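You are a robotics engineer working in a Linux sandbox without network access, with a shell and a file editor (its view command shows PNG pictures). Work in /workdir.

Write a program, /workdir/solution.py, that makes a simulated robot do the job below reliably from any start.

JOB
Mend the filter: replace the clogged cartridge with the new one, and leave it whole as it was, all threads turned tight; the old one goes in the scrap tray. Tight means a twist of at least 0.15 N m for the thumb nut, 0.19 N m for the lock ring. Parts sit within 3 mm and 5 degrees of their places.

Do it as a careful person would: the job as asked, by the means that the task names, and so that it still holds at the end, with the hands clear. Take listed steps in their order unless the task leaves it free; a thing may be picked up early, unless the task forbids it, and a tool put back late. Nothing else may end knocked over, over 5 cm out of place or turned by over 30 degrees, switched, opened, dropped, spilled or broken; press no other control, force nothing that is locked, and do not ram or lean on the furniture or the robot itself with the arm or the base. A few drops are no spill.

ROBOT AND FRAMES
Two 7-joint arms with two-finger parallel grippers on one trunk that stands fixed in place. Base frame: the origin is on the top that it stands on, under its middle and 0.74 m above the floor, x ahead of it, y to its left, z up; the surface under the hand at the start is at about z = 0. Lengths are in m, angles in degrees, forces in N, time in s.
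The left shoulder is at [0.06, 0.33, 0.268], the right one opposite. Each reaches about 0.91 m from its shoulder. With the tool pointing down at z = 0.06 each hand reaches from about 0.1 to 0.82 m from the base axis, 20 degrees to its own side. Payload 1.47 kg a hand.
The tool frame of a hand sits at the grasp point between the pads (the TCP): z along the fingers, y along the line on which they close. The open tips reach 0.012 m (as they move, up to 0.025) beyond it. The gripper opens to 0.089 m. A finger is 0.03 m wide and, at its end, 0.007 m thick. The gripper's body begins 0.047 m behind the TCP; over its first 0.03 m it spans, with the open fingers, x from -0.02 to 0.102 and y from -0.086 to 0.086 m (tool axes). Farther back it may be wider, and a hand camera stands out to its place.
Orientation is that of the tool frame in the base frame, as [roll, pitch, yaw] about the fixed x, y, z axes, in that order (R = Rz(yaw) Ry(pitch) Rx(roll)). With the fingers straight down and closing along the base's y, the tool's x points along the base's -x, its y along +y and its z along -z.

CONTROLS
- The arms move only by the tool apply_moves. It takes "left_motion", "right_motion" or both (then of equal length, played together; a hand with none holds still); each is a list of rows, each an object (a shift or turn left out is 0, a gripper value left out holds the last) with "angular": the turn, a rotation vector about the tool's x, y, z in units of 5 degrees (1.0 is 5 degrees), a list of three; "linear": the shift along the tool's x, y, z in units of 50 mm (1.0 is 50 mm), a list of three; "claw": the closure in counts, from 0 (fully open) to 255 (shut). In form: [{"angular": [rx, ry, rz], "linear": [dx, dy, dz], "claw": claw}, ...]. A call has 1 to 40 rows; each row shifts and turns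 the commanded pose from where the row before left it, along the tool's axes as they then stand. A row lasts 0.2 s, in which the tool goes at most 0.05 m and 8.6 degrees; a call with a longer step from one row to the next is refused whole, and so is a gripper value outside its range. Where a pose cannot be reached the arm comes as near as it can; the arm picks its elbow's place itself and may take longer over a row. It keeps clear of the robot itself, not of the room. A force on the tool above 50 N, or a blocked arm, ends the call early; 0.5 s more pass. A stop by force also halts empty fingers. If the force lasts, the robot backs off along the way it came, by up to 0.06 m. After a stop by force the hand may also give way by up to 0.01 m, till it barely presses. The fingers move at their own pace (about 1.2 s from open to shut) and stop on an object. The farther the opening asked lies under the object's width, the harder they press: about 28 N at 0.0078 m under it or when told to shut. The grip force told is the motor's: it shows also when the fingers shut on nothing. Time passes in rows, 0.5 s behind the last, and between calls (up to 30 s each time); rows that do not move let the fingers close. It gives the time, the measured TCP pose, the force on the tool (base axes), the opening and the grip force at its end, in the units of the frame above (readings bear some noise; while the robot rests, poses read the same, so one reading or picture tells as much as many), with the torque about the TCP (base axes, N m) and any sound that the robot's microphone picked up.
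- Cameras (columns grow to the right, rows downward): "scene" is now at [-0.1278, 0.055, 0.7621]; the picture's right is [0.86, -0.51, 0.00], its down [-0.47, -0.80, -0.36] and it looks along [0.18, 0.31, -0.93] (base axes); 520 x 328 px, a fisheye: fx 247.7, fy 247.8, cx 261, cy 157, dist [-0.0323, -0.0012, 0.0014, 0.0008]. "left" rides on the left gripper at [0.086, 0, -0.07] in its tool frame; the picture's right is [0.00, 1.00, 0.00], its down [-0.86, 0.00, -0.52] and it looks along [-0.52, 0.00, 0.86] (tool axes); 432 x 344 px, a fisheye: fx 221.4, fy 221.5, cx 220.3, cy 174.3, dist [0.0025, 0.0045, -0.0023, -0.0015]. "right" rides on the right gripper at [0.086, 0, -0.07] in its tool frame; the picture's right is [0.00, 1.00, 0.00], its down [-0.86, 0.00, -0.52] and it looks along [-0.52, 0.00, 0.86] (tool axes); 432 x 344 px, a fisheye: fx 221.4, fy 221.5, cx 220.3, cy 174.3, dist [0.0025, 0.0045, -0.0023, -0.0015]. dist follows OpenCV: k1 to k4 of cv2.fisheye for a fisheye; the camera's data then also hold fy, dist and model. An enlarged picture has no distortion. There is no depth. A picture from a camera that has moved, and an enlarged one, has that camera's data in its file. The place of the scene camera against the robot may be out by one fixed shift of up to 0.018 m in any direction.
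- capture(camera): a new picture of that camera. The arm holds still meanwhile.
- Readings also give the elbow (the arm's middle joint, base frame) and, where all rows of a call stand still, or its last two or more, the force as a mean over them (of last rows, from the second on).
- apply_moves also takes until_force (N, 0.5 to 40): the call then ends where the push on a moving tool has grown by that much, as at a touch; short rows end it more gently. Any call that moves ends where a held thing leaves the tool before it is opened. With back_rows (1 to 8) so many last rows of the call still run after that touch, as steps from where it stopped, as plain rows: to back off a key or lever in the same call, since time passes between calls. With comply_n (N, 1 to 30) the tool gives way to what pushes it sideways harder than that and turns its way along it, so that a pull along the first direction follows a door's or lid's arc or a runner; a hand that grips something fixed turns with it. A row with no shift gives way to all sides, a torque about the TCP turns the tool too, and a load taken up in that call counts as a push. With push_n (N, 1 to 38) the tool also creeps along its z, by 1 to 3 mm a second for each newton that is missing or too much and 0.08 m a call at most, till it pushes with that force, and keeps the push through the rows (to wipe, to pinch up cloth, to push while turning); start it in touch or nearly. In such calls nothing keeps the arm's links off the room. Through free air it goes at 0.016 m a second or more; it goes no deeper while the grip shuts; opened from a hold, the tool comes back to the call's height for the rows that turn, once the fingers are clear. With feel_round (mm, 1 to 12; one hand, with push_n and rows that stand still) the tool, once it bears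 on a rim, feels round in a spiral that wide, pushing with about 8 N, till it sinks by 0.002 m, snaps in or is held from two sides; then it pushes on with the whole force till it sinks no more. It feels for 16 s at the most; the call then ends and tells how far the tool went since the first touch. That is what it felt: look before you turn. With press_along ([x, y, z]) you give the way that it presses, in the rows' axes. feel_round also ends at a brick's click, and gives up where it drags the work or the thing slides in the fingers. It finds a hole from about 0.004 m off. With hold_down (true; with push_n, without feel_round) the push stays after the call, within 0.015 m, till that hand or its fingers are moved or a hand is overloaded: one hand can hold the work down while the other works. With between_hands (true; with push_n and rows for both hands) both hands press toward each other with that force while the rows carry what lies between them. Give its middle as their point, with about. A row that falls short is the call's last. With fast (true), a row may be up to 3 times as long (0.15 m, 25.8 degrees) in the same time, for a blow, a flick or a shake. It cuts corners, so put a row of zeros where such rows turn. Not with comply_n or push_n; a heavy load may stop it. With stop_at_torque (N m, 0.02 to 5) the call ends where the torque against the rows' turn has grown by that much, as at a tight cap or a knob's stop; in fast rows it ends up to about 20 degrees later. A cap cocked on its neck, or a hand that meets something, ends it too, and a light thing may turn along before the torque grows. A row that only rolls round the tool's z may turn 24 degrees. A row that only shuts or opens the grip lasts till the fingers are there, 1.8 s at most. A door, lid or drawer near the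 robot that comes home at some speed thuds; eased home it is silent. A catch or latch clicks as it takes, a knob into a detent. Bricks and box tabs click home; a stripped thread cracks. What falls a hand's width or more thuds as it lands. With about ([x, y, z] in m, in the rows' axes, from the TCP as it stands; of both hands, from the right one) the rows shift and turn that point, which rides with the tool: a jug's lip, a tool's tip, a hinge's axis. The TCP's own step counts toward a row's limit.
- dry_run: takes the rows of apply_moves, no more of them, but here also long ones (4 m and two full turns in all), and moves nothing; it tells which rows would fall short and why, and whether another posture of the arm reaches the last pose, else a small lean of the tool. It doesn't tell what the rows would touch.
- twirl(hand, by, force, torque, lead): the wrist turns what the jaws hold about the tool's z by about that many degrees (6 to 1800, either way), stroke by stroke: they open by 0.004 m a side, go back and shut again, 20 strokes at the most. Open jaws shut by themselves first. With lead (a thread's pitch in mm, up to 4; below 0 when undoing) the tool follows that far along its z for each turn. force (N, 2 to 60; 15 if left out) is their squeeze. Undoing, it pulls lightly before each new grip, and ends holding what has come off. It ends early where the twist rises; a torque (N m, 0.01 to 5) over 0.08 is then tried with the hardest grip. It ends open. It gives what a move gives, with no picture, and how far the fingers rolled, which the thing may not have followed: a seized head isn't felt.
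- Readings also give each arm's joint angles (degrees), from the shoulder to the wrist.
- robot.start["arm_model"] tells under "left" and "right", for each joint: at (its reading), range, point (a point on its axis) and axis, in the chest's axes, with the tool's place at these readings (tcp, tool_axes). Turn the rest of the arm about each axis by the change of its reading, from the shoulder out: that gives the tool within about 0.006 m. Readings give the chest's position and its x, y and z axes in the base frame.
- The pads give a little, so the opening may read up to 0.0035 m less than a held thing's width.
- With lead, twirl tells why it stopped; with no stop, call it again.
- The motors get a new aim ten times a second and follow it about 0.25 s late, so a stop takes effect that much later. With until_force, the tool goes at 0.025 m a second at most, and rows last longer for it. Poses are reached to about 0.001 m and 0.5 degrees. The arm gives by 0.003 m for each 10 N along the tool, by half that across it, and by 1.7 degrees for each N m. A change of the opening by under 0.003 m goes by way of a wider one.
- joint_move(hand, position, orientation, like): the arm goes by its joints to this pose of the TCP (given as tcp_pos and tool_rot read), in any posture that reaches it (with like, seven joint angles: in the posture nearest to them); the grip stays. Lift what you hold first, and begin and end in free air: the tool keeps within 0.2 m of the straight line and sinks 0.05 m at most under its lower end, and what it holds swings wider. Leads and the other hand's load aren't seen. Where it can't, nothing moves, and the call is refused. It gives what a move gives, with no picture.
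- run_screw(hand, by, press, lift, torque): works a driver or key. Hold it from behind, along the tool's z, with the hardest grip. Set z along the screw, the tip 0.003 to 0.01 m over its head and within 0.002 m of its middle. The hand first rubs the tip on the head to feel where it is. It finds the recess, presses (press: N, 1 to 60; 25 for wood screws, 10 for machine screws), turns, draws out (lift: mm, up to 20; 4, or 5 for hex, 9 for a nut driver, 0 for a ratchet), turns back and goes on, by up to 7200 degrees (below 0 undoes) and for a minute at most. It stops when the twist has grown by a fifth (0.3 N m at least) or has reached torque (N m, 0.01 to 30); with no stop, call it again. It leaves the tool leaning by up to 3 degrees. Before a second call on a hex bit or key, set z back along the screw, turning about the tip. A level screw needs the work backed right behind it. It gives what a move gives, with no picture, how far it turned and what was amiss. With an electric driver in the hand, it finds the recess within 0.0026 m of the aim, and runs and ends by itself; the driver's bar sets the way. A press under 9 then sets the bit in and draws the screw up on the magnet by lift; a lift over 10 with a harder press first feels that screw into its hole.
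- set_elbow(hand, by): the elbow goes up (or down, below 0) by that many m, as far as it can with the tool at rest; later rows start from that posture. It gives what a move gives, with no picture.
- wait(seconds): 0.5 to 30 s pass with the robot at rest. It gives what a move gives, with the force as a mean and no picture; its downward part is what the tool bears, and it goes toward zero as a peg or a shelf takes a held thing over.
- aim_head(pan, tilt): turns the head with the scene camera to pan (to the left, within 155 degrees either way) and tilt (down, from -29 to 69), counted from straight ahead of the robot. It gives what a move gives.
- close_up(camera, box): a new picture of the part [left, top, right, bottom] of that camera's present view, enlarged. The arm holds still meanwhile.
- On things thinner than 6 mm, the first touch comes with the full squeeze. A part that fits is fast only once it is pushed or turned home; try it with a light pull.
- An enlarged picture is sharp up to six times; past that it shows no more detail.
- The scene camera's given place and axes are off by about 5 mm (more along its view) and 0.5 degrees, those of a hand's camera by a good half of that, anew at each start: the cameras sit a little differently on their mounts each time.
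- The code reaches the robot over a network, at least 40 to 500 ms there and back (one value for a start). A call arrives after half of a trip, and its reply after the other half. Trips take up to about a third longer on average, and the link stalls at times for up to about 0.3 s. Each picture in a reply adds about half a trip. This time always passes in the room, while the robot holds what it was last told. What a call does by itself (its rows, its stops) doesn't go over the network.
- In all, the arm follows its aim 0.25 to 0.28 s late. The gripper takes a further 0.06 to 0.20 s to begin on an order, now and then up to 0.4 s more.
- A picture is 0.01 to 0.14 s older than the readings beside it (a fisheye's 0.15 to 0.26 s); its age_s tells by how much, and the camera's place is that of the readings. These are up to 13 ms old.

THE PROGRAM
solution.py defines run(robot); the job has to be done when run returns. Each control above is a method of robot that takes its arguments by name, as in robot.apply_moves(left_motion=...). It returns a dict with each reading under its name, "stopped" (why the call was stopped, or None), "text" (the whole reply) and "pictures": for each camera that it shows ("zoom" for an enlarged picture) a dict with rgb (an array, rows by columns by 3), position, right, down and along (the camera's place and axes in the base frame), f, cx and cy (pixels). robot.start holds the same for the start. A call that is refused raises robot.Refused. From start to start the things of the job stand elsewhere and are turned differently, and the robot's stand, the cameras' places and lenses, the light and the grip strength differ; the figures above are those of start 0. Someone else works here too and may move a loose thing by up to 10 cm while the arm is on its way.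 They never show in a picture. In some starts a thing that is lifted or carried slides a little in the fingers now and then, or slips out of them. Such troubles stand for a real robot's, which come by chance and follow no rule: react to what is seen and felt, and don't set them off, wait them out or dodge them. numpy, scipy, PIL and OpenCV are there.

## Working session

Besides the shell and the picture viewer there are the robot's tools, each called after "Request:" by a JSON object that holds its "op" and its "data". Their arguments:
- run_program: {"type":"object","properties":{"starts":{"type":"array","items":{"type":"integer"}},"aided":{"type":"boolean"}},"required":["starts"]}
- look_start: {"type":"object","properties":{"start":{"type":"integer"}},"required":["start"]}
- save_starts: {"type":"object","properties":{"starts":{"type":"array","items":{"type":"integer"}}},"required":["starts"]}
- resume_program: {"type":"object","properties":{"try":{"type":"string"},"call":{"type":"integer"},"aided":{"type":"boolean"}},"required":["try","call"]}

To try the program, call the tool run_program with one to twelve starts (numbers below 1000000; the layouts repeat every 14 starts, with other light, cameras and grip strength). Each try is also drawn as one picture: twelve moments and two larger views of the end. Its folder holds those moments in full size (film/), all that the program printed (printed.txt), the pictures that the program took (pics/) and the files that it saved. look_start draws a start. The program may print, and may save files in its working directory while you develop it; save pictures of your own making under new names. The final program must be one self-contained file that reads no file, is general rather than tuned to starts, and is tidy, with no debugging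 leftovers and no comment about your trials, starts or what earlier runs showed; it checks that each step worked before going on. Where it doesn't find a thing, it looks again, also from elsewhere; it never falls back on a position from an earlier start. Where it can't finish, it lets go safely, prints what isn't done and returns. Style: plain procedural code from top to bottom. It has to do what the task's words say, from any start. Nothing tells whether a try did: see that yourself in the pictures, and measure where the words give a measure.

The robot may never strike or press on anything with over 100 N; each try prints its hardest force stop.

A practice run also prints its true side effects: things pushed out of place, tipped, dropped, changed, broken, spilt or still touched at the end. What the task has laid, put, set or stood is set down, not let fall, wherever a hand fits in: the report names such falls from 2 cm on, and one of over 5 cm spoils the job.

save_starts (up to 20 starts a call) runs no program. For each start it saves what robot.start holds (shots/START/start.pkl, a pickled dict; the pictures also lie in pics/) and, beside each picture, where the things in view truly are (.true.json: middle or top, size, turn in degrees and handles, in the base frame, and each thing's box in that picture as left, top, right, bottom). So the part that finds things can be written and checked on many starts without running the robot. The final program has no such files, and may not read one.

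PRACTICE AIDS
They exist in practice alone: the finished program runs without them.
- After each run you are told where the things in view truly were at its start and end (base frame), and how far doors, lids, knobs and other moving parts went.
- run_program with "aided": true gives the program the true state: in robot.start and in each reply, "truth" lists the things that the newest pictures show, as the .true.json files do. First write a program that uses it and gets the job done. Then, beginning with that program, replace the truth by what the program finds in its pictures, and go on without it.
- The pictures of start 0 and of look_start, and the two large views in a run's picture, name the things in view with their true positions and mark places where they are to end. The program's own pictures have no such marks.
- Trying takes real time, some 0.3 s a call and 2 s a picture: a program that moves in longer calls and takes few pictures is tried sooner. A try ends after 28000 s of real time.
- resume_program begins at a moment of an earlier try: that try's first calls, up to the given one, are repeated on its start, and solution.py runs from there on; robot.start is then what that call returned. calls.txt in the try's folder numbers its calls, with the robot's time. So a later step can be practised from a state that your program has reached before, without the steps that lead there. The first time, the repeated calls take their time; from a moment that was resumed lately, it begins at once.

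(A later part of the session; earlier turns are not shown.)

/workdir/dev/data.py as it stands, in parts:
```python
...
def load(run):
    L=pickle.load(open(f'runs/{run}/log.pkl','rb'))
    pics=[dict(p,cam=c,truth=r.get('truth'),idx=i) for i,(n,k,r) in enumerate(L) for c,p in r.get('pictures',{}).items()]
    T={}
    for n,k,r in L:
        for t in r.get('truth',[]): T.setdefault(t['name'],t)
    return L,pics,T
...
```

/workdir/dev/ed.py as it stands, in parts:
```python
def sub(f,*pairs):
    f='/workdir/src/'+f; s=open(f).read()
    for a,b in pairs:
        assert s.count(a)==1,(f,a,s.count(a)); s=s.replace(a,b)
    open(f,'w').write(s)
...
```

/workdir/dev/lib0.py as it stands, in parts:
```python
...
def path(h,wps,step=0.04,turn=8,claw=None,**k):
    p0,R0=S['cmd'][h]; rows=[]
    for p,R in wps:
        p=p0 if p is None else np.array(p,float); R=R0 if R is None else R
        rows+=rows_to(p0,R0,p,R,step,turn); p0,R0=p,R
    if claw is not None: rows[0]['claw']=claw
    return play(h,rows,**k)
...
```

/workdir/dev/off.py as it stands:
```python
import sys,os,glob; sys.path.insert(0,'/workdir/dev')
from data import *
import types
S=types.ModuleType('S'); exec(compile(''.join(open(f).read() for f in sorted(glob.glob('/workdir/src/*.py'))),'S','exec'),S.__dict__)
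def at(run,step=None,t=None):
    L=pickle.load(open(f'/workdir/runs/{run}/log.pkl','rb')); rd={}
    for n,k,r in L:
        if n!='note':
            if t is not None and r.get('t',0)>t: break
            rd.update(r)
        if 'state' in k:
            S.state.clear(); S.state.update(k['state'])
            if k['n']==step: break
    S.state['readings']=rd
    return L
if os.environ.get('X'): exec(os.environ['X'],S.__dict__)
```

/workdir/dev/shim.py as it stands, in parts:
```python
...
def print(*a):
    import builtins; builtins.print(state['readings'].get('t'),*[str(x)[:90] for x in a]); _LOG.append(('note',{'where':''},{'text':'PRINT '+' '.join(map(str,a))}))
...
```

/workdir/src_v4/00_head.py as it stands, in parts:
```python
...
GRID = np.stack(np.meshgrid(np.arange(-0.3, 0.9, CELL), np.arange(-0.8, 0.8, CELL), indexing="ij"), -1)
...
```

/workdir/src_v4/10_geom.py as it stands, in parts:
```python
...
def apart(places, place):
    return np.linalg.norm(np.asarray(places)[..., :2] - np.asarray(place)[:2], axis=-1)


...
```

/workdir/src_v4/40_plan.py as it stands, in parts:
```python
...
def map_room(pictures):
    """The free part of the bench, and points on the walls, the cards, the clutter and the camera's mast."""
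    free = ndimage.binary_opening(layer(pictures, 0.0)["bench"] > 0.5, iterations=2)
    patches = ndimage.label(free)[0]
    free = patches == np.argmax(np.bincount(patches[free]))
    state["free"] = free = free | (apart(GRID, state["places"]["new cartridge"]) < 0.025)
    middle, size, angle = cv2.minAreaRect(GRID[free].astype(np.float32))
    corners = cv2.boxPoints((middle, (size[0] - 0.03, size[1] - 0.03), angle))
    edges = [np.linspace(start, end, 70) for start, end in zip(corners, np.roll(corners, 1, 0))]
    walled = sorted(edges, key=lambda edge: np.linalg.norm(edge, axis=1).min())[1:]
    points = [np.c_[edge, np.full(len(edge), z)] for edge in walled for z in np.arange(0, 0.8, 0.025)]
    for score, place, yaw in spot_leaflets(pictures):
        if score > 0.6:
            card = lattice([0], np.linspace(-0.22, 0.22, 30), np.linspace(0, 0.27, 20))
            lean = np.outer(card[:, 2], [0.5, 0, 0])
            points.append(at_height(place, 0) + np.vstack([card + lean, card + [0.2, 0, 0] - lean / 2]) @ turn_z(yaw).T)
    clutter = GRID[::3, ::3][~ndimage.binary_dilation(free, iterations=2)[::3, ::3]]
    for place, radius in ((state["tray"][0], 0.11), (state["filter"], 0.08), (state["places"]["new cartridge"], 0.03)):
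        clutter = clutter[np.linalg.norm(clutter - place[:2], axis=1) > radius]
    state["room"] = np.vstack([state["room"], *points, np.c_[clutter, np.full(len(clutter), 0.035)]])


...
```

View /workdir/pics/m.png

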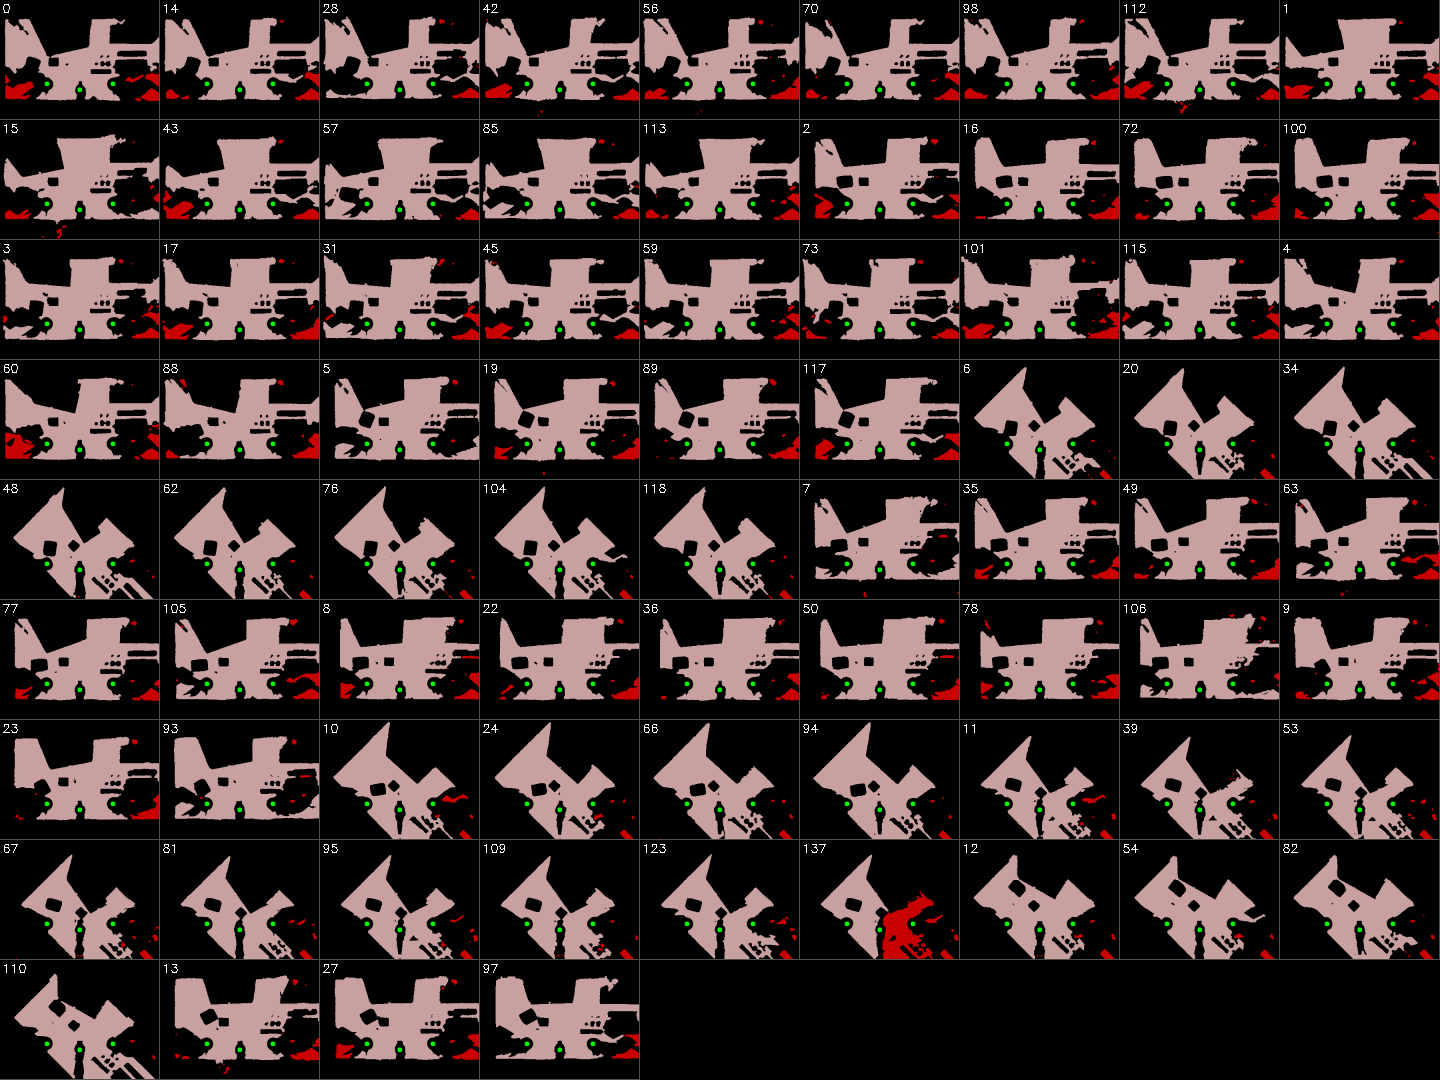

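```bash
cd /workdir; cat > /tmp/e.py <<'EOF'
import sys; sys.path.insert(0,'/workdir/dev')
from ed import *
sub('40_plan.py',
('''    patches = ndimage.label(free)[0]
    free = patches == np.argmax(np.bincount(patches[free]))
''','''    patches = ndimage.label(free | (apart(GRID, [0, 0]) < 0.15))[0]
    free &= patches == np.argmax(np.bincount(patches[free]))
'''))
EOF
python /tmp/e.py; ./build.sh; cat > /tmp/b.py <<'EOF'
import sys; sys.path.insert(0,'/workdir/dev')
from off import *
import pickle,numpy as np,cv2
from scipy import ndimage
o=pickle.load(open('/tmp/maps.pkl','rb')); last=None
for s in sorted(o,key=lambda s:(s%14,s)):
    free=ndimage.binary_opening(o[s][0]>.5,iterations=2); p=ndimage.label(free|(S.apart(S.GRID,[0,0])<.15))[0]; free&=p==np.argmax(np.bincount(p[free]))
    m,size,a=cv2.minAreaRect(S.GRID[free].astype(np.float32)); c=cv2.boxPoints((m,(size[0]-.03,size[1]-.03),a))
    e=[np.linspace(x,y,70) for x,y in zip(c,np.roll(c,1,0))]
    if s%14!=last: print(); print(s%14,end=': ')
    last=s%14; print(round((a+20)%90-20),[int(100*v) for v in sorted(np.linalg.norm(x,axis=1).min() for x in e)][:3],end=' ')
EOF
python /tmp/b.py
```

```text
1563 solution.py

0: 0 [9, 69, 73] 0 [8, 70, 73] 0 [7, 71, 74] 1 [9, 70, 72] 1 [9, 70, 74] 0 [8, 69, 72] 0 [8, 71, 73] 0 [11, 69, 74] 
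1: 0 [8, 69, 72] 3 [11, 72, 72] 1 [8, 71, 72] 0 [8, 70, 73] 0 [8, 70, 75] 0 [8, 70, 73] 
2: 1 [8, 62, 70] 0 [8, 63, 70] 0 [9, 64, 70] 0 [8, 63, 70] 
3: 1 [8, 71, 74] 1 [9, 70, 74] -1 [9, 72, 75] 1 [8, 69, 72] 0 [9, 69, 74] 0 [9, 69, 75] 1 [8, 72, 76] 0 [8, 69, 75] 
4: 0 [8, 70, 73] 1 [8, 70, 72] 0 [8, 69, 74] 
5: 1 [9, 63, 71] 0 [9, 63, 69] 0 [8, 63, 70] 0 [8, 63, 70] 
6: 45 [22, 53, 55] 47 [23, 44, 56] 45 [23, 54, 68] 47 [24, 55, 68] 46 [23, 54, 56] 45 [23, 44, 55] 46 [23, 54, 57] 46 [24, 50, 55] 
7: 1 [9, 63, 71] 1 [8, 63, 70] 0 [8, 63, 71] 1 [9, 62, 70] 1 [9, 63, 70] 1 [8, 62, 70] 
8: 0 [7, 57, 70] 1 [8, 58, 71] 1 [9, 57, 70] 2 [9, 56, 70] 2 [9, 56, 68] 0 [8, 58, 74] 
9: 0 [8, 64, 70] 1 [8, 64, 70] 1 [8, 63, 71] 
10: 45 [24, 54, 56] 45 [22, 42, 55] 45 [24, 53, 56] 45 [24, 54, 55] 
11: 45 [23, 52, 54] 45 [23, 55, 58] 45 [23, 55, 57] 45 [23, 55, 55] 45 [23, 54, 57] 45 [23, 55, 57] 45 [23, 52, 56] 46 [23, 54, 57] 45 [23, 55, 57] 
12: 47 [24, 44, 55] 46 [24, 43, 54] 45 [23, 48, 55] 47 [24, 55, 68] 
13: 1 [11, 62, 71] 1 [9, 62, 71] 0 [8, 62, 72] 
```

Request:
{"op": "run_program", "data": {"starts": [137,130,138,139,150,151,140,141,142,143,144,145], "aided": true}}

```text
start 137: the program ran to its end; ended at 1391 s after 654 calls; force stops 0; side effects: none; picture: runs/036_start137/film.png
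truly, at the start (base frame, m): cartridge middle [0.086, 0.048, 0.022], turned -67.0 degrees; baffle disc middle [0.168, -0.012, 0.106], turned -135.0 degrees; filter bowl middle [0.168, -0.012, 0.104], turned -135.0 degrees; thumb nut middle [0.168, -0.012, 0.118], turned -135.0 degrees; lock ring middle [0.168, -0.012, 0.053], turned -135.0 degrees; clogged cartridge middle [0.168, -0.012, 0.079], turned -135.0 degrees; scrap tray top [0.243, 0.253, 0.004], turned -106.0 degrees; filter leaflet middle [0.388, -0.059, 0.133], turned -144.0 degrees; scrap tray middle [0.243, 0.253, 0.018], turned -106.0 degrees
truly, at the end (base frame, m): cartridge middle [0.168, -0.013, 0.079], turned -68.0 degrees; baffle disc middle [0.167, -0.012, 0.106], turned -136.0 degrees; filter bowl middle [0.167, -0.012, 0.104], turned -135.0 degrees; thumb nut middle [0.168, -0.012, 0.118], turned -7.0 degrees; lock ring middle [0.168, -0.012, 0.052], turned 162.0 degrees; clogged cartridge middle [0.254, 0.257, 0.026], turned -135.0 degrees; scrap tray top [0.243, 0.253, 0.004], turned -106.0 degrees; scrap tray middle [0.243, 0.253, 0.018], turned -106.0 degrees; filter leaflet middle [0.388, -0.059, 0.133], turned -144.0 degrees
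1390.5 The filter is mended.

start 130: the program ran to its end; ended at 1168 s after 704 calls; force stops 0; side effects: none; picture: runs/036_start130/film.png
truly, at the start (base frame, m): cartridge middle [0.27, 0.149, 0.022], turned -174.0 degrees; baffle disc middle [0.277, 0.26, 0.106], turned -90.0 degrees; filter bowl middle [0.277, 0.26, 0.104], turned -90.0 degrees; thumb nut middle [0.277, 0.26, 0.118], turned -90.0 degrees; lock ring middle [0.277, 0.26, 0.053], turned -90.0 degrees; clogged cartridge middle [0.277, 0.26, 0.079], turned -90.0 degrees; scrap tray top [0.182, 0.441, 0.004], turned -68.0 degrees; filter leaflet middle [0.503, 0.229, 0.133], turned -103.0 degrees; round locating stop middle [0.259, -0.16, 0.014], turned -90.0 degrees; spacer sleeve middle [0.329, -0.205, 0.016], turned -90.0 degrees; scrap tray middle [0.182, 0.441, 0.018], turned -68.0 degrees; rest pad middle [0.261, -0.219, 0.006], turned -90.0 degrees
truly, at the end (base frame, m): cartridge middle [0.277, 0.26, 0.079], turned -175.0 degrees; baffle disc middle [0.277, 0.26, 0.106], turned -92.0 degrees; filter bowl middle [0.277, 0.259, 0.104], turned -89.0 degrees; thumb nut middle [0.277, 0.26, 0.118], turned 40.0 degrees; lock ring middle [0.277, 0.26, 0.052], turned -134.0 degrees; clogged cartridge middle [0.185, 0.44, 0.026], turned -30.0 degrees; scrap tray top [0.182, 0.441, 0.004], turned -68.0 degrees; spacer sleeve middle [0.329, -0.265, 0.016], turned -90.0 degrees; rest pad middle [0.261, -0.277, 0.006], turned -90.0 degrees; filter leaflet middle [0.503, 0.229, 0.133], turned -103.0 degrees; spacer sleeve middle [0.329, -0.205, 0.016], turned -90.0 degrees; rest pad middle [0.261, -0.219, 0.006], turned -90.0 degrees; round locating stop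 middle [0.259, -0.16, 0.014], turned -90.0 degrees; pine rail blank middle [0.184, -0.203, 0.01], turned -90.0 degrees; scrap tray middle [0.182, 0.441, 0.018], turned -68.0 degrees; jig leaflet middle [0.555, -0.495, 0.133], turned -90.0 degrees
1168.1 The filter is mended.

start 138: the program ran to its end; ended at 1169 s after 655 calls; force stops 0; side effects: none; picture: runs/036_start138/film.png
truly, at the start (base frame, m): cartridge middle [0.256, 0.262, 0.022], turned 41.0 degrees; baffle disc middle [0.238, 0.059, 0.106], turned -135.0 degrees; filter bowl middle [0.238, 0.059, 0.104], turned -135.0 degrees; thumb nut middle [0.238, 0.059, 0.118], turned -135.0 degrees; lock ring middle [0.238, 0.059, 0.053], turned -135.0 degrees; clogged cartridge middle [0.238, 0.059, 0.079], turned -135.0 degrees; scrap tray top [0.402, 0.218, 0.004], turned -130.0 degrees; filter leaflet middle [0.488, -0.014, 0.133], turned -119.0 degrees; scrap tray middle [0.402, 0.218, 0.018], turned -130.0 degrees
truly, at the end (base frame, m): cartridge middle [0.239, 0.059, 0.079], turned -3.0 degrees; baffle disc middle [0.238, 0.058, 0.106], turned -136.0 degrees; filter bowl middle [0.238, 0.058, 0.104], turned -135.0 degrees; thumb nut middle [0.238, 0.059, 0.118], turned -8.0 degrees; lock ring middle [0.238, 0.059, 0.052], turned -158.0 degrees; clogged cartridge middle [0.41, 0.219, 0.026], turned -106.0 degrees; scrap tray top [0.402, 0.218, 0.004], turned -130.0 degrees; scrap tray middle [0.402, 0.218, 0.018], turned -130.0 degrees; filter leaflet middle [0.488, -0.014, 0.133], turned -119.0 degrees
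1169.0 The filter is mended.

start 139: the program ran to its end; ended at 1210 s after 711 calls; force stops 0; side effects: none; picture: runs/036_start139/film.png
truly, at the start (base frame, m): cartridge middle [0.208, 0.223, 0.022], turned 69.0 degrees; baffle disc middle [0.277, 0.16, 0.106], turned -90.0 degrees; filter bowl middle [0.277, 0.16, 0.104], turned -90.0 degrees; thumb nut middle [0.277, 0.16, 0.118], turned -90.0 degrees; lock ring middle [0.277, 0.16, 0.053], turned -90.0 degrees; clogged cartridge middle [0.277, 0.16, 0.079], turned -90.0 degrees; scrap tray top [0.324, 0.302, 0.004], turned 118.0 degrees; filter leaflet middle [0.555, 0.086, 0.133], turned -88.0 degrees; scrap tray middle [0.324, 0.302, 0.018], turned 118.0 degrees
truly, at the end (base frame, m): cartridge middle [0.277, 0.159, 0.079], turned 99.0 degrees; baffle disc middle [0.277, 0.159, 0.106], turned -90.0 degrees; filter bowl middle [0.277, 0.159, 0.104], turned -89.0 degrees; thumb nut middle [0.277, 0.16, 0.118], turned 38.0 degrees; lock ring middle [0.277, 0.16, 0.052], turned -146.0 degrees; clogged cartridge middle [0.32, 0.307, 0.026], turned -134.0 degrees; scrap tray top [0.324, 0.302, 0.004], turned 118.0 degrees; spacer sleeve middle [0.329, -0.305, 0.016], turned -90.0 degrees; round locating stop middle [0.259, -0.26, 0.014], turned -90.0 degrees; scrap tray middle [0.324, 0.302, 0.018], turned 118.0 degrees; spacer sleeve middle [0.329, -0.365, 0.016], turned -90.0 degrees; rest pad middle [0.261, -0.319, 0.006], turned -90.0 degrees; rest pad middle [0.261, -0.377, 0.006], turned -90.0 degrees; pine rail blank middle [0.184, -0.303, 0.01], turned -90.0 degrees; filter leaflet middle [0.555, 0.086, 0.133], turned -88.0 degrees
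1209.5 The filter is mended.

start 150: the program ran to its end; ended at 1208 s after 618 calls; force stops 1, the hardest at 50 N; side effects: none; picture: runs/036_start150/film.png
truly, at the start (base frame, m): cartridge middle [0.161, 0.01, 0.022], turned 179.0 degrees; baffle disc middle [0.238, 0.059, 0.106], turned -135.0 degrees; filter bowl middle [0.238, 0.059, 0.104], turned -135.0 degrees; thumb nut middle [0.238, 0.059, 0.118], turned -135.0 degrees; lock ring middle [0.238, 0.059, 0.053], turned -135.0 degrees; clogged cartridge middle [0.238, 0.059, 0.079], turned -135.0 degrees; scrap tray top [0.2, 0.208, 0.004], turned 100.0 degrees; filter leaflet middle [0.468, -0.076, 0.133], turned -132.0 degrees; scrap tray middle [0.2, 0.208, 0.018], turned 100.0 degrees
truly, at the end (base frame, m): cartridge middle [0.239, 0.059, 0.079], turned 179.0 degrees; baffle disc middle [0.238, 0.059, 0.106], turned -135.0 degrees; filter bowl middle [0.238, 0.059, 0.104], turned -134.0 degrees; thumb nut middle [0.238, 0.059, 0.118], turned 0.0 degrees; lock ring middle [0.238, 0.059, 0.052], turned -77.0 degrees; clogged cartridge middle [0.2, 0.209, 0.026], turned -91.0 degrees; scrap tray top [0.2, 0.208, 0.004], turned 100.0 degrees; scrap tray middle [0.2, 0.208, 0.018], turned 100.0 degrees; filter leaflet middle [0.468, -0.076, 0.133], turned -132.0 degrees
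1208.3 The filter is mended.

start 151: the program ran to its end; ended at 1158 s after 656 calls; force stops 0; side effects: none; picture: runs/036_start151/film.png
truly, at the start (base frame, m): cartridge middle [0.086, 0.048, 0.022], turned -67.0 degrees; baffle disc middle [0.168, -0.012, 0.106], turned -135.0 degrees; filter bowl middle [0.168, -0.012, 0.104], turned -135.0 degrees; thumb nut middle [0.168, -0.012, 0.118], turned -135.0 degrees; lock ring middle [0.168, -0.012, 0.053], turned -135.0 degrees; clogged cartridge middle [0.168, -0.012, 0.079], turned -135.0 degrees; scrap tray top [0.243, 0.253, 0.004], turned -106.0 degrees; filter leaflet middle [0.388, -0.059, 0.133], turned -144.0 degrees; scrap tray middle [0.243, 0.253, 0.018], turned -106.0 degrees
truly, at the end (base frame, m): cartridge middle [0.167, -0.012, 0.079], turned -53.0 degrees; baffle disc middle [0.167, -0.012, 0.106], turned -136.0 degrees; filter bowl middle [0.167, -0.012, 0.104], turned -135.0 degrees; thumb nut middle [0.168, -0.012, 0.118], turned -8.0 degrees; lock ring middle [0.168, -0.012, 0.052], turned 154.0 degrees; clogged cartridge middle [0.253, 0.259, 0.026], turned -59.0 degrees; scrap tray top [0.243, 0.253, 0.004], turned -106.0 degrees; scrap tray middle [0.243, 0.253, 0.018], turned -106.0 degrees; filter leaflet middle [0.388, -0.059, 0.133], turned -144.0 degrees
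1157.7 The filter is mended.

start 140: the program ran to its end; ended at 1471 s after 869 calls; force stops 0; side effects: none; picture: runs/036_start140/film.png
truly, at the start (base frame, m): cartridge middle [0.255, 0.126, 0.022], turned -27.0 degrees; baffle disc middle [0.277, 0.26, 0.106], turned -90.0 degrees; filter bowl middle [0.277, 0.26, 0.104], turned -90.0 degrees; thumb nut middle [0.277, 0.26, 0.118], turned -90.0 degrees; lock ring middle [0.277, 0.26, 0.053], turned -90.0 degrees; clogged cartridge middle [0.277, 0.26, 0.079], turned -90.0 degrees; scrap tray top [0.248, 0.46, 0.004], turned 159.0 degrees; filter leaflet middle [0.473, 0.14, 0.133], turned -77.0 degrees; scrap tray middle [0.248, 0.46, 0.018], turned 159.0 degrees; round locating stop middle [0.259, -0.16, 0.014], turned -90.0 degrees; spacer sleeve middle [0.329, -0.205, 0.016], turned -90.0 degrees; rest pad middle [0.261, -0.219, 0.006], turned -90.0 degrees
truly, at the end (base frame, m): cartridge middle [0.278, 0.26, 0.079], turned -25.0 degrees; baffle disc middle [0.278, 0.26, 0.106], turned -90.0 degrees; filter bowl middle [0.277, 0.26, 0.104], turned -62.0 degrees; thumb nut middle [0.277, 0.26, 0.118], turned -15.0 degrees; lock ring middle [0.277, 0.26, 0.052], turned -101.0 degrees; clogged cartridge middle [0.252, 0.46, 0.026], turned -104.0 degrees; scrap tray top [0.248, 0.46, 0.004], turned 159.0 degrees; spacer sleeve middle [0.329, -0.265, 0.016], turned -90.0 degrees; rest pad middle [0.261, -0.277, 0.006], turned -90.0 degrees; spacer sleeve middle [0.329, -0.205, 0.016], turned -90.0 degrees; rest pad middle [0.261, -0.219, 0.006], turned -90.0 degrees; filter leaflet middle [0.473, 0.14, 0.133], turned -77.0 degrees; round locating stop middle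 [0.259, -0.16, 0.014], turned -90.0 degrees; pine rail blank middle [0.184, -0.203, 0.01], turned -90.0 degrees; scrap tray middle [0.248, 0.46, 0.018], turned 159.0 degrees; jig leaflet middle [0.555, -0.495, 0.133], turned -90.0 degrees
1470.7 The filter is mended.

start 141: the program ran to its end; ended at 1533 s after 783 calls; force stops 0; side effects: none; picture: runs/036_start141/film.png
truly, at the start (base frame, m): cartridge middle [0.205, 0.36, 0.022], turned 71.0 degrees; baffle disc middle [0.277, 0.26, 0.106], turned -90.0 degrees; filter bowl middle [0.277, 0.26, 0.104], turned -90.0 degrees; thumb nut middle [0.277, 0.26, 0.118], turned -90.0 degrees; lock ring middle [0.277, 0.26, 0.053], turned -90.0 degrees; clogged cartridge middle [0.277, 0.26, 0.079], turned -90.0 degrees; scrap tray top [0.148, 0.493, 0.004], turned -103.0 degrees; filter leaflet middle [0.458, 0.377, 0.133], turned -79.0 degrees; round locating stop middle [0.259, -0.16, 0.014], turned -90.0 degrees; spacer sleeve middle [0.329, -0.205, 0.016], turned -90.0 degrees
truly, at the end (base frame, m): cartridge middle [0.277, 0.26, 0.079], turned 70.0 degrees; baffle disc middle [0.277, 0.26, 0.106], turned -90.0 degrees; filter bowl middle [0.278, 0.26, 0.104], turned -90.0 degrees; thumb nut middle [0.277, 0.26, 0.118], turned 40.0 degrees; lock ring middle [0.277, 0.26, 0.052], turned -115.0 degrees; filter leaflet middle [0.458, 0.377, 0.133], turned -79.0 degrees; spacer sleeve middle [0.329, -0.265, 0.016], turned -90.0 degrees; rest pad middle [0.261, -0.277, 0.006], turned -90.0 degrees; spacer sleeve middle [0.329, -0.205, 0.016], turned -90.0 degrees; rest pad middle [0.261, -0.219, 0.006], turned -90.0 degrees; round locating stop middle [0.259, -0.16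, 0.014], turned -90.0 degrees; pine rail blank middle [0.184, -0.203, 0.01], turned -90.0 degrees; scrap tray middle [0.148, 0.493, 0.018], turned -103.0 degrees; jig leaflet middle [0.555, -0.495, 0.133], turned -90.0 degrees
879.7 Trying again: the fingers did not get hold of the thumb nut.
1532.8 The filter is mended.

start 142: the program ran to its end; ended at 1247 s after 723 calls; force stops 0; side effects: none; picture: runs/036_start142/film.png
truly, at the start (base frame, m): cartridge middle [0.144, 0.222, 0.022], turned -176.0 degrees; baffle disc middle [0.277, 0.16, 0.106], turned -90.0 degrees; filter bowl middle [0.277, 0.16, 0.104], turned -90.0 degrees; thumb nut middle [0.277, 0.16, 0.118], turned -90.0 degrees; lock ring middle [0.277, 0.16, 0.053], turned -90.0 degrees; clogged cartridge middle [0.277, 0.16, 0.079], turned -90.0 degrees; scrap tray top [0.273, 0.338, 0.004], turned 97.0 degrees; filter leaflet middle [0.538, 0.159, 0.133], turned -85.0 degrees; scrap tray middle [0.273, 0.338, 0.018], turned 97.0 degrees
truly, at the end (base frame, m): cartridge middle [0.277, 0.159, 0.079], turned 169.0 degrees; baffle disc middle [0.277, 0.16, 0.106], turned -91.0 degrees; filter bowl middle [0.277, 0.16, 0.104], turned -91.0 degrees; thumb nut middle [0.277, 0.16, 0.118], turned 27.0 degrees; lock ring middle [0.277, 0.16, 0.052], turned -135.0 degrees; clogged cartridge middle [0.269, 0.34, 0.026], turned -46.0 degrees; scrap tray top [0.273, 0.338, 0.004], turned 97.0 degrees; spacer sleeve middle [0.329, -0.305, 0.016], turned -90.0 degrees; round locating stop middle [0.259, -0.26, 0.014], turned -90.0 degrees; scrap tray middle [0.273, 0.338, 0.018], turned 97.0 degrees; spacer sleeve middle [0.329, -0.365, 0.016], turned -90.0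 degrees; rest pad middle [0.261, -0.319, 0.006], turned -90.0 degrees; rest pad middle [0.261, -0.377, 0.006], turned -90.0 degrees; pine rail blank middle [0.184, -0.303, 0.01], turned -90.0 degrees; filter leaflet middle [0.538, 0.159, 0.133], turned -85.0 degrees
1247.0 The filter is mended.

start 143: the program ran to its end; ended at 1351 s after 691 calls; force stops 0; side effects: none; picture: runs/036_start143/film.png
truly, at the start (base frame, m): cartridge middle [0.344, 0.337, 0.022], turned 122.0 degrees; baffle disc middle [0.277, 0.26, 0.106], turned -90.0 degrees; filter bowl middle [0.277, 0.26, 0.104], turned -90.0 degrees; thumb nut middle [0.277, 0.26, 0.118], turned -90.0 degrees; lock ring middle [0.277, 0.26, 0.053], turned -90.0 degrees; clogged cartridge middle [0.277, 0.26, 0.079], turned -90.0 degrees; scrap tray top [0.215, 0.421, 0.004], turned 172.0 degrees; scrap tray middle [0.215, 0.421, 0.018], turned 172.0 degrees; filter leaflet middle [0.538, 0.296, 0.133], turned -95.0 degrees
truly, at the end (base frame, m): cartridge middle [0.277, 0.26, 0.079], turned 122.0 degrees; baffle disc middle [0.277, 0.259, 0.106], turned -90.0 degrees; filter bowl middle [0.277, 0.259, 0.104], turned -90.0 degrees; thumb nut middle [0.277, 0.26, 0.118], turned 64.0 degrees; lock ring middle [0.277, 0.26, 0.052], turned -136.0 degrees; clogged cartridge middle [0.219, 0.421, 0.026], turned 0.0 degrees; scrap tray top [0.215, 0.421, 0.004], turned 172.0 degrees; spacer sleeve middle [0.329, -0.265, 0.016], turned -90.0 degrees; rest pad middle [0.261, -0.277, 0.006], turned -90.0 degrees; spacer sleeve middle [0.329, -0.205, 0.016], turned -90.0 degrees; rest pad middle [0.261, -0.219, 0.006], turned -90.0 degrees; round locating stop middle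 [0.259, -0.16, 0.014], turned -90.0 degrees; pine rail blank middle [0.184, -0.203, 0.01], turned -90.0 degrees; filter leaflet middle [0.538, 0.296, 0.133], turned -95.0 degrees; scrap tray middle [0.215, 0.421, 0.018], turned 172.0 degrees; jig leaflet middle [0.555, -0.495, 0.133], turned -90.0 degrees
1351.2 The filter is mended.

start 144: the program ran to its end; ended at 1404 s after 728 calls; force stops 0; side effects: none; picture: runs/036_start144/film.png
truly, at the start (base frame, m): cartridge middle [0.27, 0.149, 0.022], turned -174.0 degrees; baffle disc middle [0.277, 0.26, 0.106], turned -90.0 degrees; filter bowl middle [0.277, 0.26, 0.104], turned -90.0 degrees; thumb nut middle [0.277, 0.26, 0.118], turned -90.0 degrees; lock ring middle [0.277, 0.26, 0.053], turned -90.0 degrees; clogged cartridge middle [0.277, 0.26, 0.079], turned -90.0 degrees; scrap tray top [0.182, 0.441, 0.004], turned -68.0 degrees; filter leaflet middle [0.503, 0.229, 0.133], turned -103.0 degrees; round locating stop middle [0.259, -0.16, 0.014], turned -90.0 degrees; spacer sleeve middle [0.329, -0.205, 0.016], turned -90.0 degrees
truly, at the end (base frame, m): cartridge middle [0.277, 0.259, 0.079], turned 91.0 degrees; baffle disc middle [0.277, 0.26, 0.106], turned 175.0 degrees; filter bowl middle [0.277, 0.259, 0.104], turned -90.0 degrees; thumb nut middle [0.277, 0.26, 0.118], turned 40.0 degrees; lock ring middle [0.277, 0.26, 0.052], turned -146.0 degrees; clogged cartridge middle [0.184, 0.44, 0.026], turned -30.0 degrees; scrap tray top [0.182, 0.441, 0.004], turned -68.0 degrees; spacer sleeve middle [0.329, -0.265, 0.016], turned -90.0 degrees; rest pad middle [0.261, -0.277, 0.006], turned -90.0 degrees; spacer sleeve middle [0.329, -0.205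, 0.016], turned -90.0 degrees; filter leaflet middle [0.503, 0.229, 0.133], turned -103.0 degrees; rest pad middle [0.261, -0.219, 0.006], turned -90.0 degrees; round locating stop middle [0.259, -0.16, 0.014], turned -90.0 degrees; pine rail blank middle [0.184, -0.203, 0.01], turned -90.0 degrees; scrap tray middle [0.182, 0.441, 0.018], turned -68.0 degrees; jig leaflet middle [0.555, -0.495, 0.133], turned -90.0 degrees
697.1 Trying again: the new cartridge slipped out of the fingers.
786.6 Trying again: the baffle disc slipped out of the fingers.
1404.2 The filter is mended.

start 145: the program ran to its end; ended at 1213 s after 711 calls; force stops 0; side effects: none; picture: runs/036_start145/film.png
truly, at the start (base frame, m): cartridge middle [0.1, 0.19, 0.022], turned -37.0 degrees; baffle disc middle [0.277, 0.16, 0.106], turned -90.0 degrees; filter bowl middle [0.277, 0.16, 0.104], turned -90.0 degrees; thumb nut middle [0.277, 0.16, 0.118], turned -90.0 degrees; lock ring middle [0.277, 0.16, 0.053], turned -90.0 degrees; clogged cartridge middle [0.277, 0.16, 0.079], turned -90.0 degrees; scrap tray top [0.292, 0.319, 0.004], turned 158.0 degrees; filter leaflet middle [0.541, 0.184, 0.133], turned -76.0 degrees; scrap tray middle [0.292, 0.319, 0.018], turned 158.0 degrees
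truly, at the end (base frame, m): cartridge middle [0.277, 0.16, 0.079], turned -7.0 degrees; baffle disc middle [0.277, 0.16, 0.106], turned -91.0 degrees; filter bowl middle [0.277, 0.16, 0.104], turned -90.0 degrees; thumb nut middle [0.277, 0.16, 0.118], turned 39.0 degrees; lock ring middle [0.277, 0.16, 0.052], turned -137.0 degrees; clogged cartridge middle [0.292, 0.325, 0.026], turned -90.0 degrees; scrap tray top [0.292, 0.319, 0.004], turned 158.0 degrees; spacer sleeve middle [0.329, -0.305, 0.016], turned -90.0 degrees; round locating stop middle [0.259, -0.26, 0.014], turned -90.0 degrees; scrap tray middle [0.292, 0.319, 0.018], turned 158.0 degrees; spacer sleeve middle [0.329, -0.365, 0.016], turned -90.0 degrees; rest pad middle [0.261, -0.319, 0.006], turned -90.0 degrees; rest pad middle [0.261, -0.377, 0.006], turned -90.0 degrees; pine rail blank middle [0.184, -0.303, 0.01], turned -90.0 degrees; filter leaflet middle [0.541, 0.184, 0.133], turned -76.0 degrees
1212.6 The filter is mended.
```

```bash
cd /workdir; cat dev/nutend.py dev/trace.py dev/events.py; python dev/nutend.py runs/036_*; python dev/events.py runs/036_start150 runs/036_start141 | cut -c1-250 | head -40
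```

```text
import sys,pickle,numpy as np
for run in sys.argv[1:]:
    L=pickle.load(open(f'{run}/log.pkl','rb')); out=run[5:]
    for name,key in(('thumb nut','do_up_nut/screw_down/stroke/move'),('lock ring','work_ring/screw_down/stroke/move')):
        o=[]; g=[]
        for n,k,r in L:
            if n=='apply_moves' and k['where'].startswith(key) and 'stop_at_torque' in k:
                y=[x['yaw'] for x in r.get('truth',[]) if x['name']==name]; g.append(r['left_gripper_force'])
                o.append((y[0] if y else 0,r['left_wrist_torque'][2],'S' if r['stopped'] else ''))
        if o: out+=f" | {np.mean(g):.1f}N "+' '.join(f'{(y-o[-1][0])%360:.0f}:{t:.2f}{s}' for y,t,s in o[-4:])
    print(out)
import sys,pickle,numpy as np
# usage: trace.py run [t0 t1] [things]
L=pickle.load(open(f'runs/{sys.argv[1]}/log.pkl','rb'))
t0,t1=(float(sys.argv[2]),float(sys.argv[3])) if len(sys.argv)>3 else (0,1e9)
names=sys.argv[4:]; t=0; h='left'; c=0; last={}
for i,(n,k,r) in enumerate(L):
    t=r.get('t',t); c+=n not in('note','start')
    if not t0<=t<=t1: continue
    w='/'.join(x for x in k['where'].split('/')[1:] if x not in('play','move'))[-34:]
    if n=='note': print('    ',r['text'][:200]); continue
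    if n in('capture','close_up','wait') and not names: continue
    o=f'{c} {t:.0f} {w}'
    if h+'_tcp_pos' in r:
        f=lambda v,m=1,d=0:','.join(f'{x*m:.{d}f}' for x in v)
        o+=f" p{f(r[h+'_tcp_pos'],1000,1)} y{r[h+'_tool_rot'][2]:.0f} F{f(r[h+'_ft_force'])} Tz{r[h+'_wrist_torque'][2]:.2f} w{r[h+'_gripper_width']*1000:.1f}"
        if 'J' in names: o+=' J'+f(r[h+'_joint angles'])
    if n=='dry_run': o+=' '+r['text'][:200]
    if r.get('stopped'): o+=' STOP '+r['stopped'].replace('stopped in ','').replace(' (left hand)','').replace('the force on the tool changed by as much as was asked','touch').split(';')[0][:90]
    if 'out of reach' in r['text']: o+=' OOR'
    for x in r['text'].split('\n'):
        if 'sound' in x or 'heard' in x: o+=' '+x[:60]
    for x in r.get('truth',[]):
        if x['name'] in names and 'centre' in x:
            s=f" [{x['name'][:6]} {x['centre']} y{x['yaw']} t{x['tilt']}]"
            if last.get(x['name'])!=s: o+=s
            last[x['name']]=s
    if n in('capture','close_up','wait') and '[' not in o: continue
    print(o)
# in-hand slides / things moved, from the truth in the logs
import sys,pickle,numpy as np
from scipy.spatial.transform import Rotation as R
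W={'filter bowl':.042,'thumb nut':.025,'baffle disc':.032,'cartridge':.026,'clogged cartridge':.026}
for run in sys.argv[1:]:
    L=pickle.load(open(f'{run}/log.pkl','rb')); print('==',run)
    last={}; rel={}; c=0; t=0; P=None
    for n,k,r in L:
        if n=='note':
            c+=r['text'].startswith('REFUSED')
            if r['text'].startswith('PRINT'): print('  ',t,r['text'][6:130])
            continue
        c+=n!='start'; t=r.get('t',t)
        if 'left_tcp_pos' in r: P={h:(np.array(r[h+'_tcp_pos']),R.from_euler('xyz',r[h+'_tool_rot'],degrees=True).as_matrix(),r[h+'_gripper_width'],r[h+'_gripper_force']) for h in('left','right')}
        w='/'.join(x for x in k['where'].split('/') if x not in('play','move'))[-40:]
        names=[x['name'] for x in r.get('truth',[]) if 'centre' in x]
        for x in r.get('truth',[]):
            if 'centre' not in x or names.count(x['name'])>1: continue
            m=x['name']; p=np.array(x['centre'])
            if m not in list(W)+['lock ring','scrap tray','filter leaflet']: continue
            h=[h for h in P if m in W and abs(P[h][2]-W[m])<.004 and P[h][3]>5 and np.linalg.norm(P[h][0]-p)<.045 and (m!='cartridge' and m!='clogged cartridge' or np.linalg.norm(P[h][0]-p)<.04)]
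            if h:
                q=(p-P[h[0]][0])@P[h[0]][1]
                if m in rel and (np.linalg.norm(q-rel[m][0])>.002 or abs(x['tilt']-rel[m][1])>3) and 'stroke' not in w: print(f'   {t} c{c} SLIDE {m} {np.round((q-rel[m][0])*1000,1)} tilt {x["tilt"]} z{p[2]} {w}')
                rel[m]=q,x['tilt']
            else:
                if m in last and np.linalg.norm(p-last[m])>.008 and not (m=='lock ring' and 'filter bowl' in rel): print(f'   {t} c{c} {"FELL" if m in rel else "MOVED"} {m} {last[m]} -> {p} tilt {x["tilt"]} {w}')
                rel.pop(m,None)
            last[m]=p
036_start130 | 27.9N 4:0.32 3:0.11 0:0.24 0:0.23 | 27.4N 53:0.01 7:-0.17S 6:-0.29S 0:0.63
036_start137 | 27.9N 4:0.16 4:0.14 0:0.21 0:0.15 | 27.2N 53:0.06 6:-0.32S 5:-0.40S 0:0.76
036_start138 | 27.8N 4:0.15 3:0.15 1:0.22 0:0.14 | 27.1N 17:-0.09 5:-0.25S 5:-0.49S 0:0.77
036_start139 | 28.0N 4:0.18 3:0.23 0:0.13 0:0.23 | 27.3N 32:-0.01 8:-0.32S 6:-0.16S 0:0.80
036_start140 | 27.9N 4:0.15 3:0.15 0:0.13 0:0.14 | 27.4N 28:0.01 10:0.01S 4:0.53S 0:0.95
036_start141 | 27.9N 4:0.25 4:0.12 1:0.22 0:0.24 | 27.3N 15:0.13 9:0.06S 3:-0.70S 0:0.50S
036_start142 | 25.8N 4:0.16 4:0.15 1:0.22 0:0.12 | 25.4N 37:0.01 6:-0.10S 5:-0.32S 0:0.78
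036_start143 | 27.9N 4:0.20 3:0.15 0:0.17 0:0.18 | 27.3N 32:0.06 7:-0.30S 5:-0.28S 0:0.85
036_start144 | 27.8N 4:0.26 3:0.17 0:0.20 0:0.18 | 27.2N 47:0.05 9:-0.17S 4:0.02S 0:0.57S
036_start145 | 27.9N 4:0.16 4:0.18 1:0.09 0:0.24 | 27.2N 33:0.00 8:-0.36S 4:-0.32S 0:-0.51S
036_start150 | 28.1N 4:0.22 3:0.15 0:0.17 0:0.24 | 27.3N 15:0.01 4:-0.62S 1:-0.63S 0:-0.24S
036_start151 | 27.9N 4:0.16 4:0.16 1:0.16 0:0.16 | 27.4N 60:0.06 6:-0.38S 5:-0.36S 0:0.79
== runs/036_start150
   1208.3 The filter is mended.
== runs/036_start141
   876.6 c450 MOVED thumb nut [0.203 0.124 0.008] -> [0.213 0.07  0.008] tilt 0 put_in/fetch/take/move_to
   879.7 Trying again: the fingers did not get hold of the thumb nut.
   1532.8 The filter is mended.
```

```bash
cd /workdir; python dev/trace.py 036_start150 1170 1210 "lock ring" | cut -c1-230 | tail -32; python dev/trace.py 036_start150 | grep -i "50 N\|above" | cut -c1-250; python dev/trace.py 036_start145 1185 1205 "lock ring" | cut -c1-230 | tail -16
```

```text
597 1170 screw_down/stroke/set_opening p239.9,63.2,68.1 y-110 F3,-1,-0 Tz-0.06 w56.6 [lock r [0.238, 0.059, 0.053] y17.0 t0]
598 1175 screw_down/stroke p242.9,57.9,67.9 y170 F-2,-4,0 Tz0.01 w56.6 [lock r [0.238, 0.059, 0.053] y-62.0 t0]
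599 1178 screw_down/stroke/set_opening p242.9,57.9,67.9 y170 F1,0,-1 Tz0.00 w67.4
600 1180 screw_down/stroke p241.0,64.0,69.1 y-110 F0,-0,-1 Tz-0.01 w67.4
601 1181 screw_down/stroke p240.1,63.1,67.7 y-110 F-0,-0,-0 Tz0.02 w67.4
602 1183 screw_down/stroke/set_opening p240.3,63.2,67.7 y-110 F1,2,0 Tz-0.07 w56.9
603 1185 screw_down/stroke p240.8,62.7,67.6 y-121 F3,-0,0 Tz-0.62 w56.9 STOP row 5: the torque grew by the amount asked [lock r [0.238, 0.059, 0.052] y-73.0 t0]
604 1186 screw_down/stroke/set_opening p240.6,62.8,67.6 y-121 F0,-1,0 Tz-0.01 w66.8
605 1188 screw_down/stroke p240.7,63.6,68.0 y-109 F-1,0,-0 Tz0.02 w66.8
606 1189 screw_down/stroke p239.7,62.6,67.4 y-110 F1,0,-1 Tz0.00 w66.8
607 1190 screw_down/stroke/set_opening p239.6,62.6,67.5 y-110 F-0,-4,-0 Tz0.60 w56.3
608 1192 screw_down/stroke p239.8,62.4,67.4 y-113 F2,-1,0 Tz-0.63 w56.3 STOP row 4: the torque grew by the amount asked [lock r [0.238, 0.059, 0.052] y-76.0 t0]
609 1193 screw_down/stroke/set_opening p239.7,62.4,67.4 y-112 F0,-1,-1 Tz0.00 w67.6
610 1195 screw_down/stroke p243.3,61.3,68.5 y-145 F-0,-0,-0 Tz0.01 w67.6
611 1196 screw_down/stroke p242.1,60.9,68.6 y-146 F-0,0,-0 Tz0.02 w67.6
612 1198 screw_down/stroke/set_opening p242.2,61.2,68.6 y-146 F-1,4,3 Tz-0.12 w56.7
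613 1199 screw_down/stroke p241.8,60.8,68.4 y-148 F-1,-0,0 Tz-0.24 w56.7 STOP row 3: the torque grew by the amount asked [lock r [0.238, 0.059, 0.052] y-77.0 t0]
614 1200 leave_ring/set_opening p242.2,61.0,68.4 y-147 F-0,0,-0 Tz0.02 w73.1
615 1204 leave_ring p298.0,94.6,190.4 y-149 F0,-0,-1 Tz0.02 w73.1
     STEP 13 park []
616 1206 travel/move_to_height/move_to p298.6,94.8,329.9 y-149 F-1,1,-0 Tz-0.02 w73.1
617 1207 travel/move_joints/move_joints p288.4,195.1,333.9 y-128 F0,0,-0 Tz0.00 w73.1
618 1208 travel/move_joints/move_joints p280.5,299.8,350.0 y-110 F-1,0,0 Tz0.02 w73.1
     PRINT The filter is mended.
134 275 rew/is_free/move_to_height/move_to p239.6,63.3,74.7 y-111 F-1,0,0 Tz0.01 w56.7 STOP row 4: the force on the tool passed its limit at 50 N (the readings are from after the sto
696 1187 screw_down/stroke p273.5,155.8,68.6 y50 F-0,1,-0 Tz-0.36 w56.7 STOP row 8: the torque grew by the amount asked [lock r [0.277, 0.16, 0.052] y-130.0 t0]
697 1188 screw_down/stroke/set_opening p273.6,155.8,68.5 y50 F0,0,-1 Tz-0.01 w67.5
698 1189 screw_down/stroke p275.8,154.9,68.2 y75 F0,0,-0 Tz0.00 w67.5
699 1190 screw_down/stroke p275.8,154.7,68.2 y76 F-0,0,-1 Tz-0.02 w67.5
700 1192 screw_down/stroke/set_opening p275.5,154.7,68.3 y76 F-1,0,0 Tz-0.31 w56.8
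701 1193 screw_down/stroke p275.1,154.7,68.1 y71 F-2,-0,2 Tz-0.32 w56.8 STOP row 4: the torque grew by the amount asked [lock r [0.277, 0.16, 0.052] y-134.0 t0]
702 1194 screw_down/stroke/set_opening p275.3,154.6,68.1 y72 F-1,-0,1 Tz-0.01 w67.7
703 1196 screw_down/stroke p273.7,155.6,68.1 y54 F-0,-1,0 Tz-0.02 w67.7
704 1197 screw_down/stroke p273.6,155.5,68.1 y54 F-0,-1,-1 Tz-0.01 w67.7
705 1198 screw_down/stroke/set_opening p273.8,155.6,68.2 y54 F-1,1,1 Tz-0.42 w56.5
706 1200 screw_down/stroke p274.1,156.6,68.3 y49 F1,1,-0 Tz-0.51 w56.5 STOP row 3: the torque grew by the amount asked [lock r [0.277, 0.16, 0.052] y-138.0 t0]
707 1201 leave_ring/set_opening p274.2,156.5,68.2 y50 F0,-0,1 Tz0.02 w72.6 [lock r [0.277, 0.16, 0.052] y-137.0 t0]
708 1204 leave_ring p233.2,106.7,190.8 y50 F0,-0,-0 Tz0.05 w72.6
     STEP 13 park []
```

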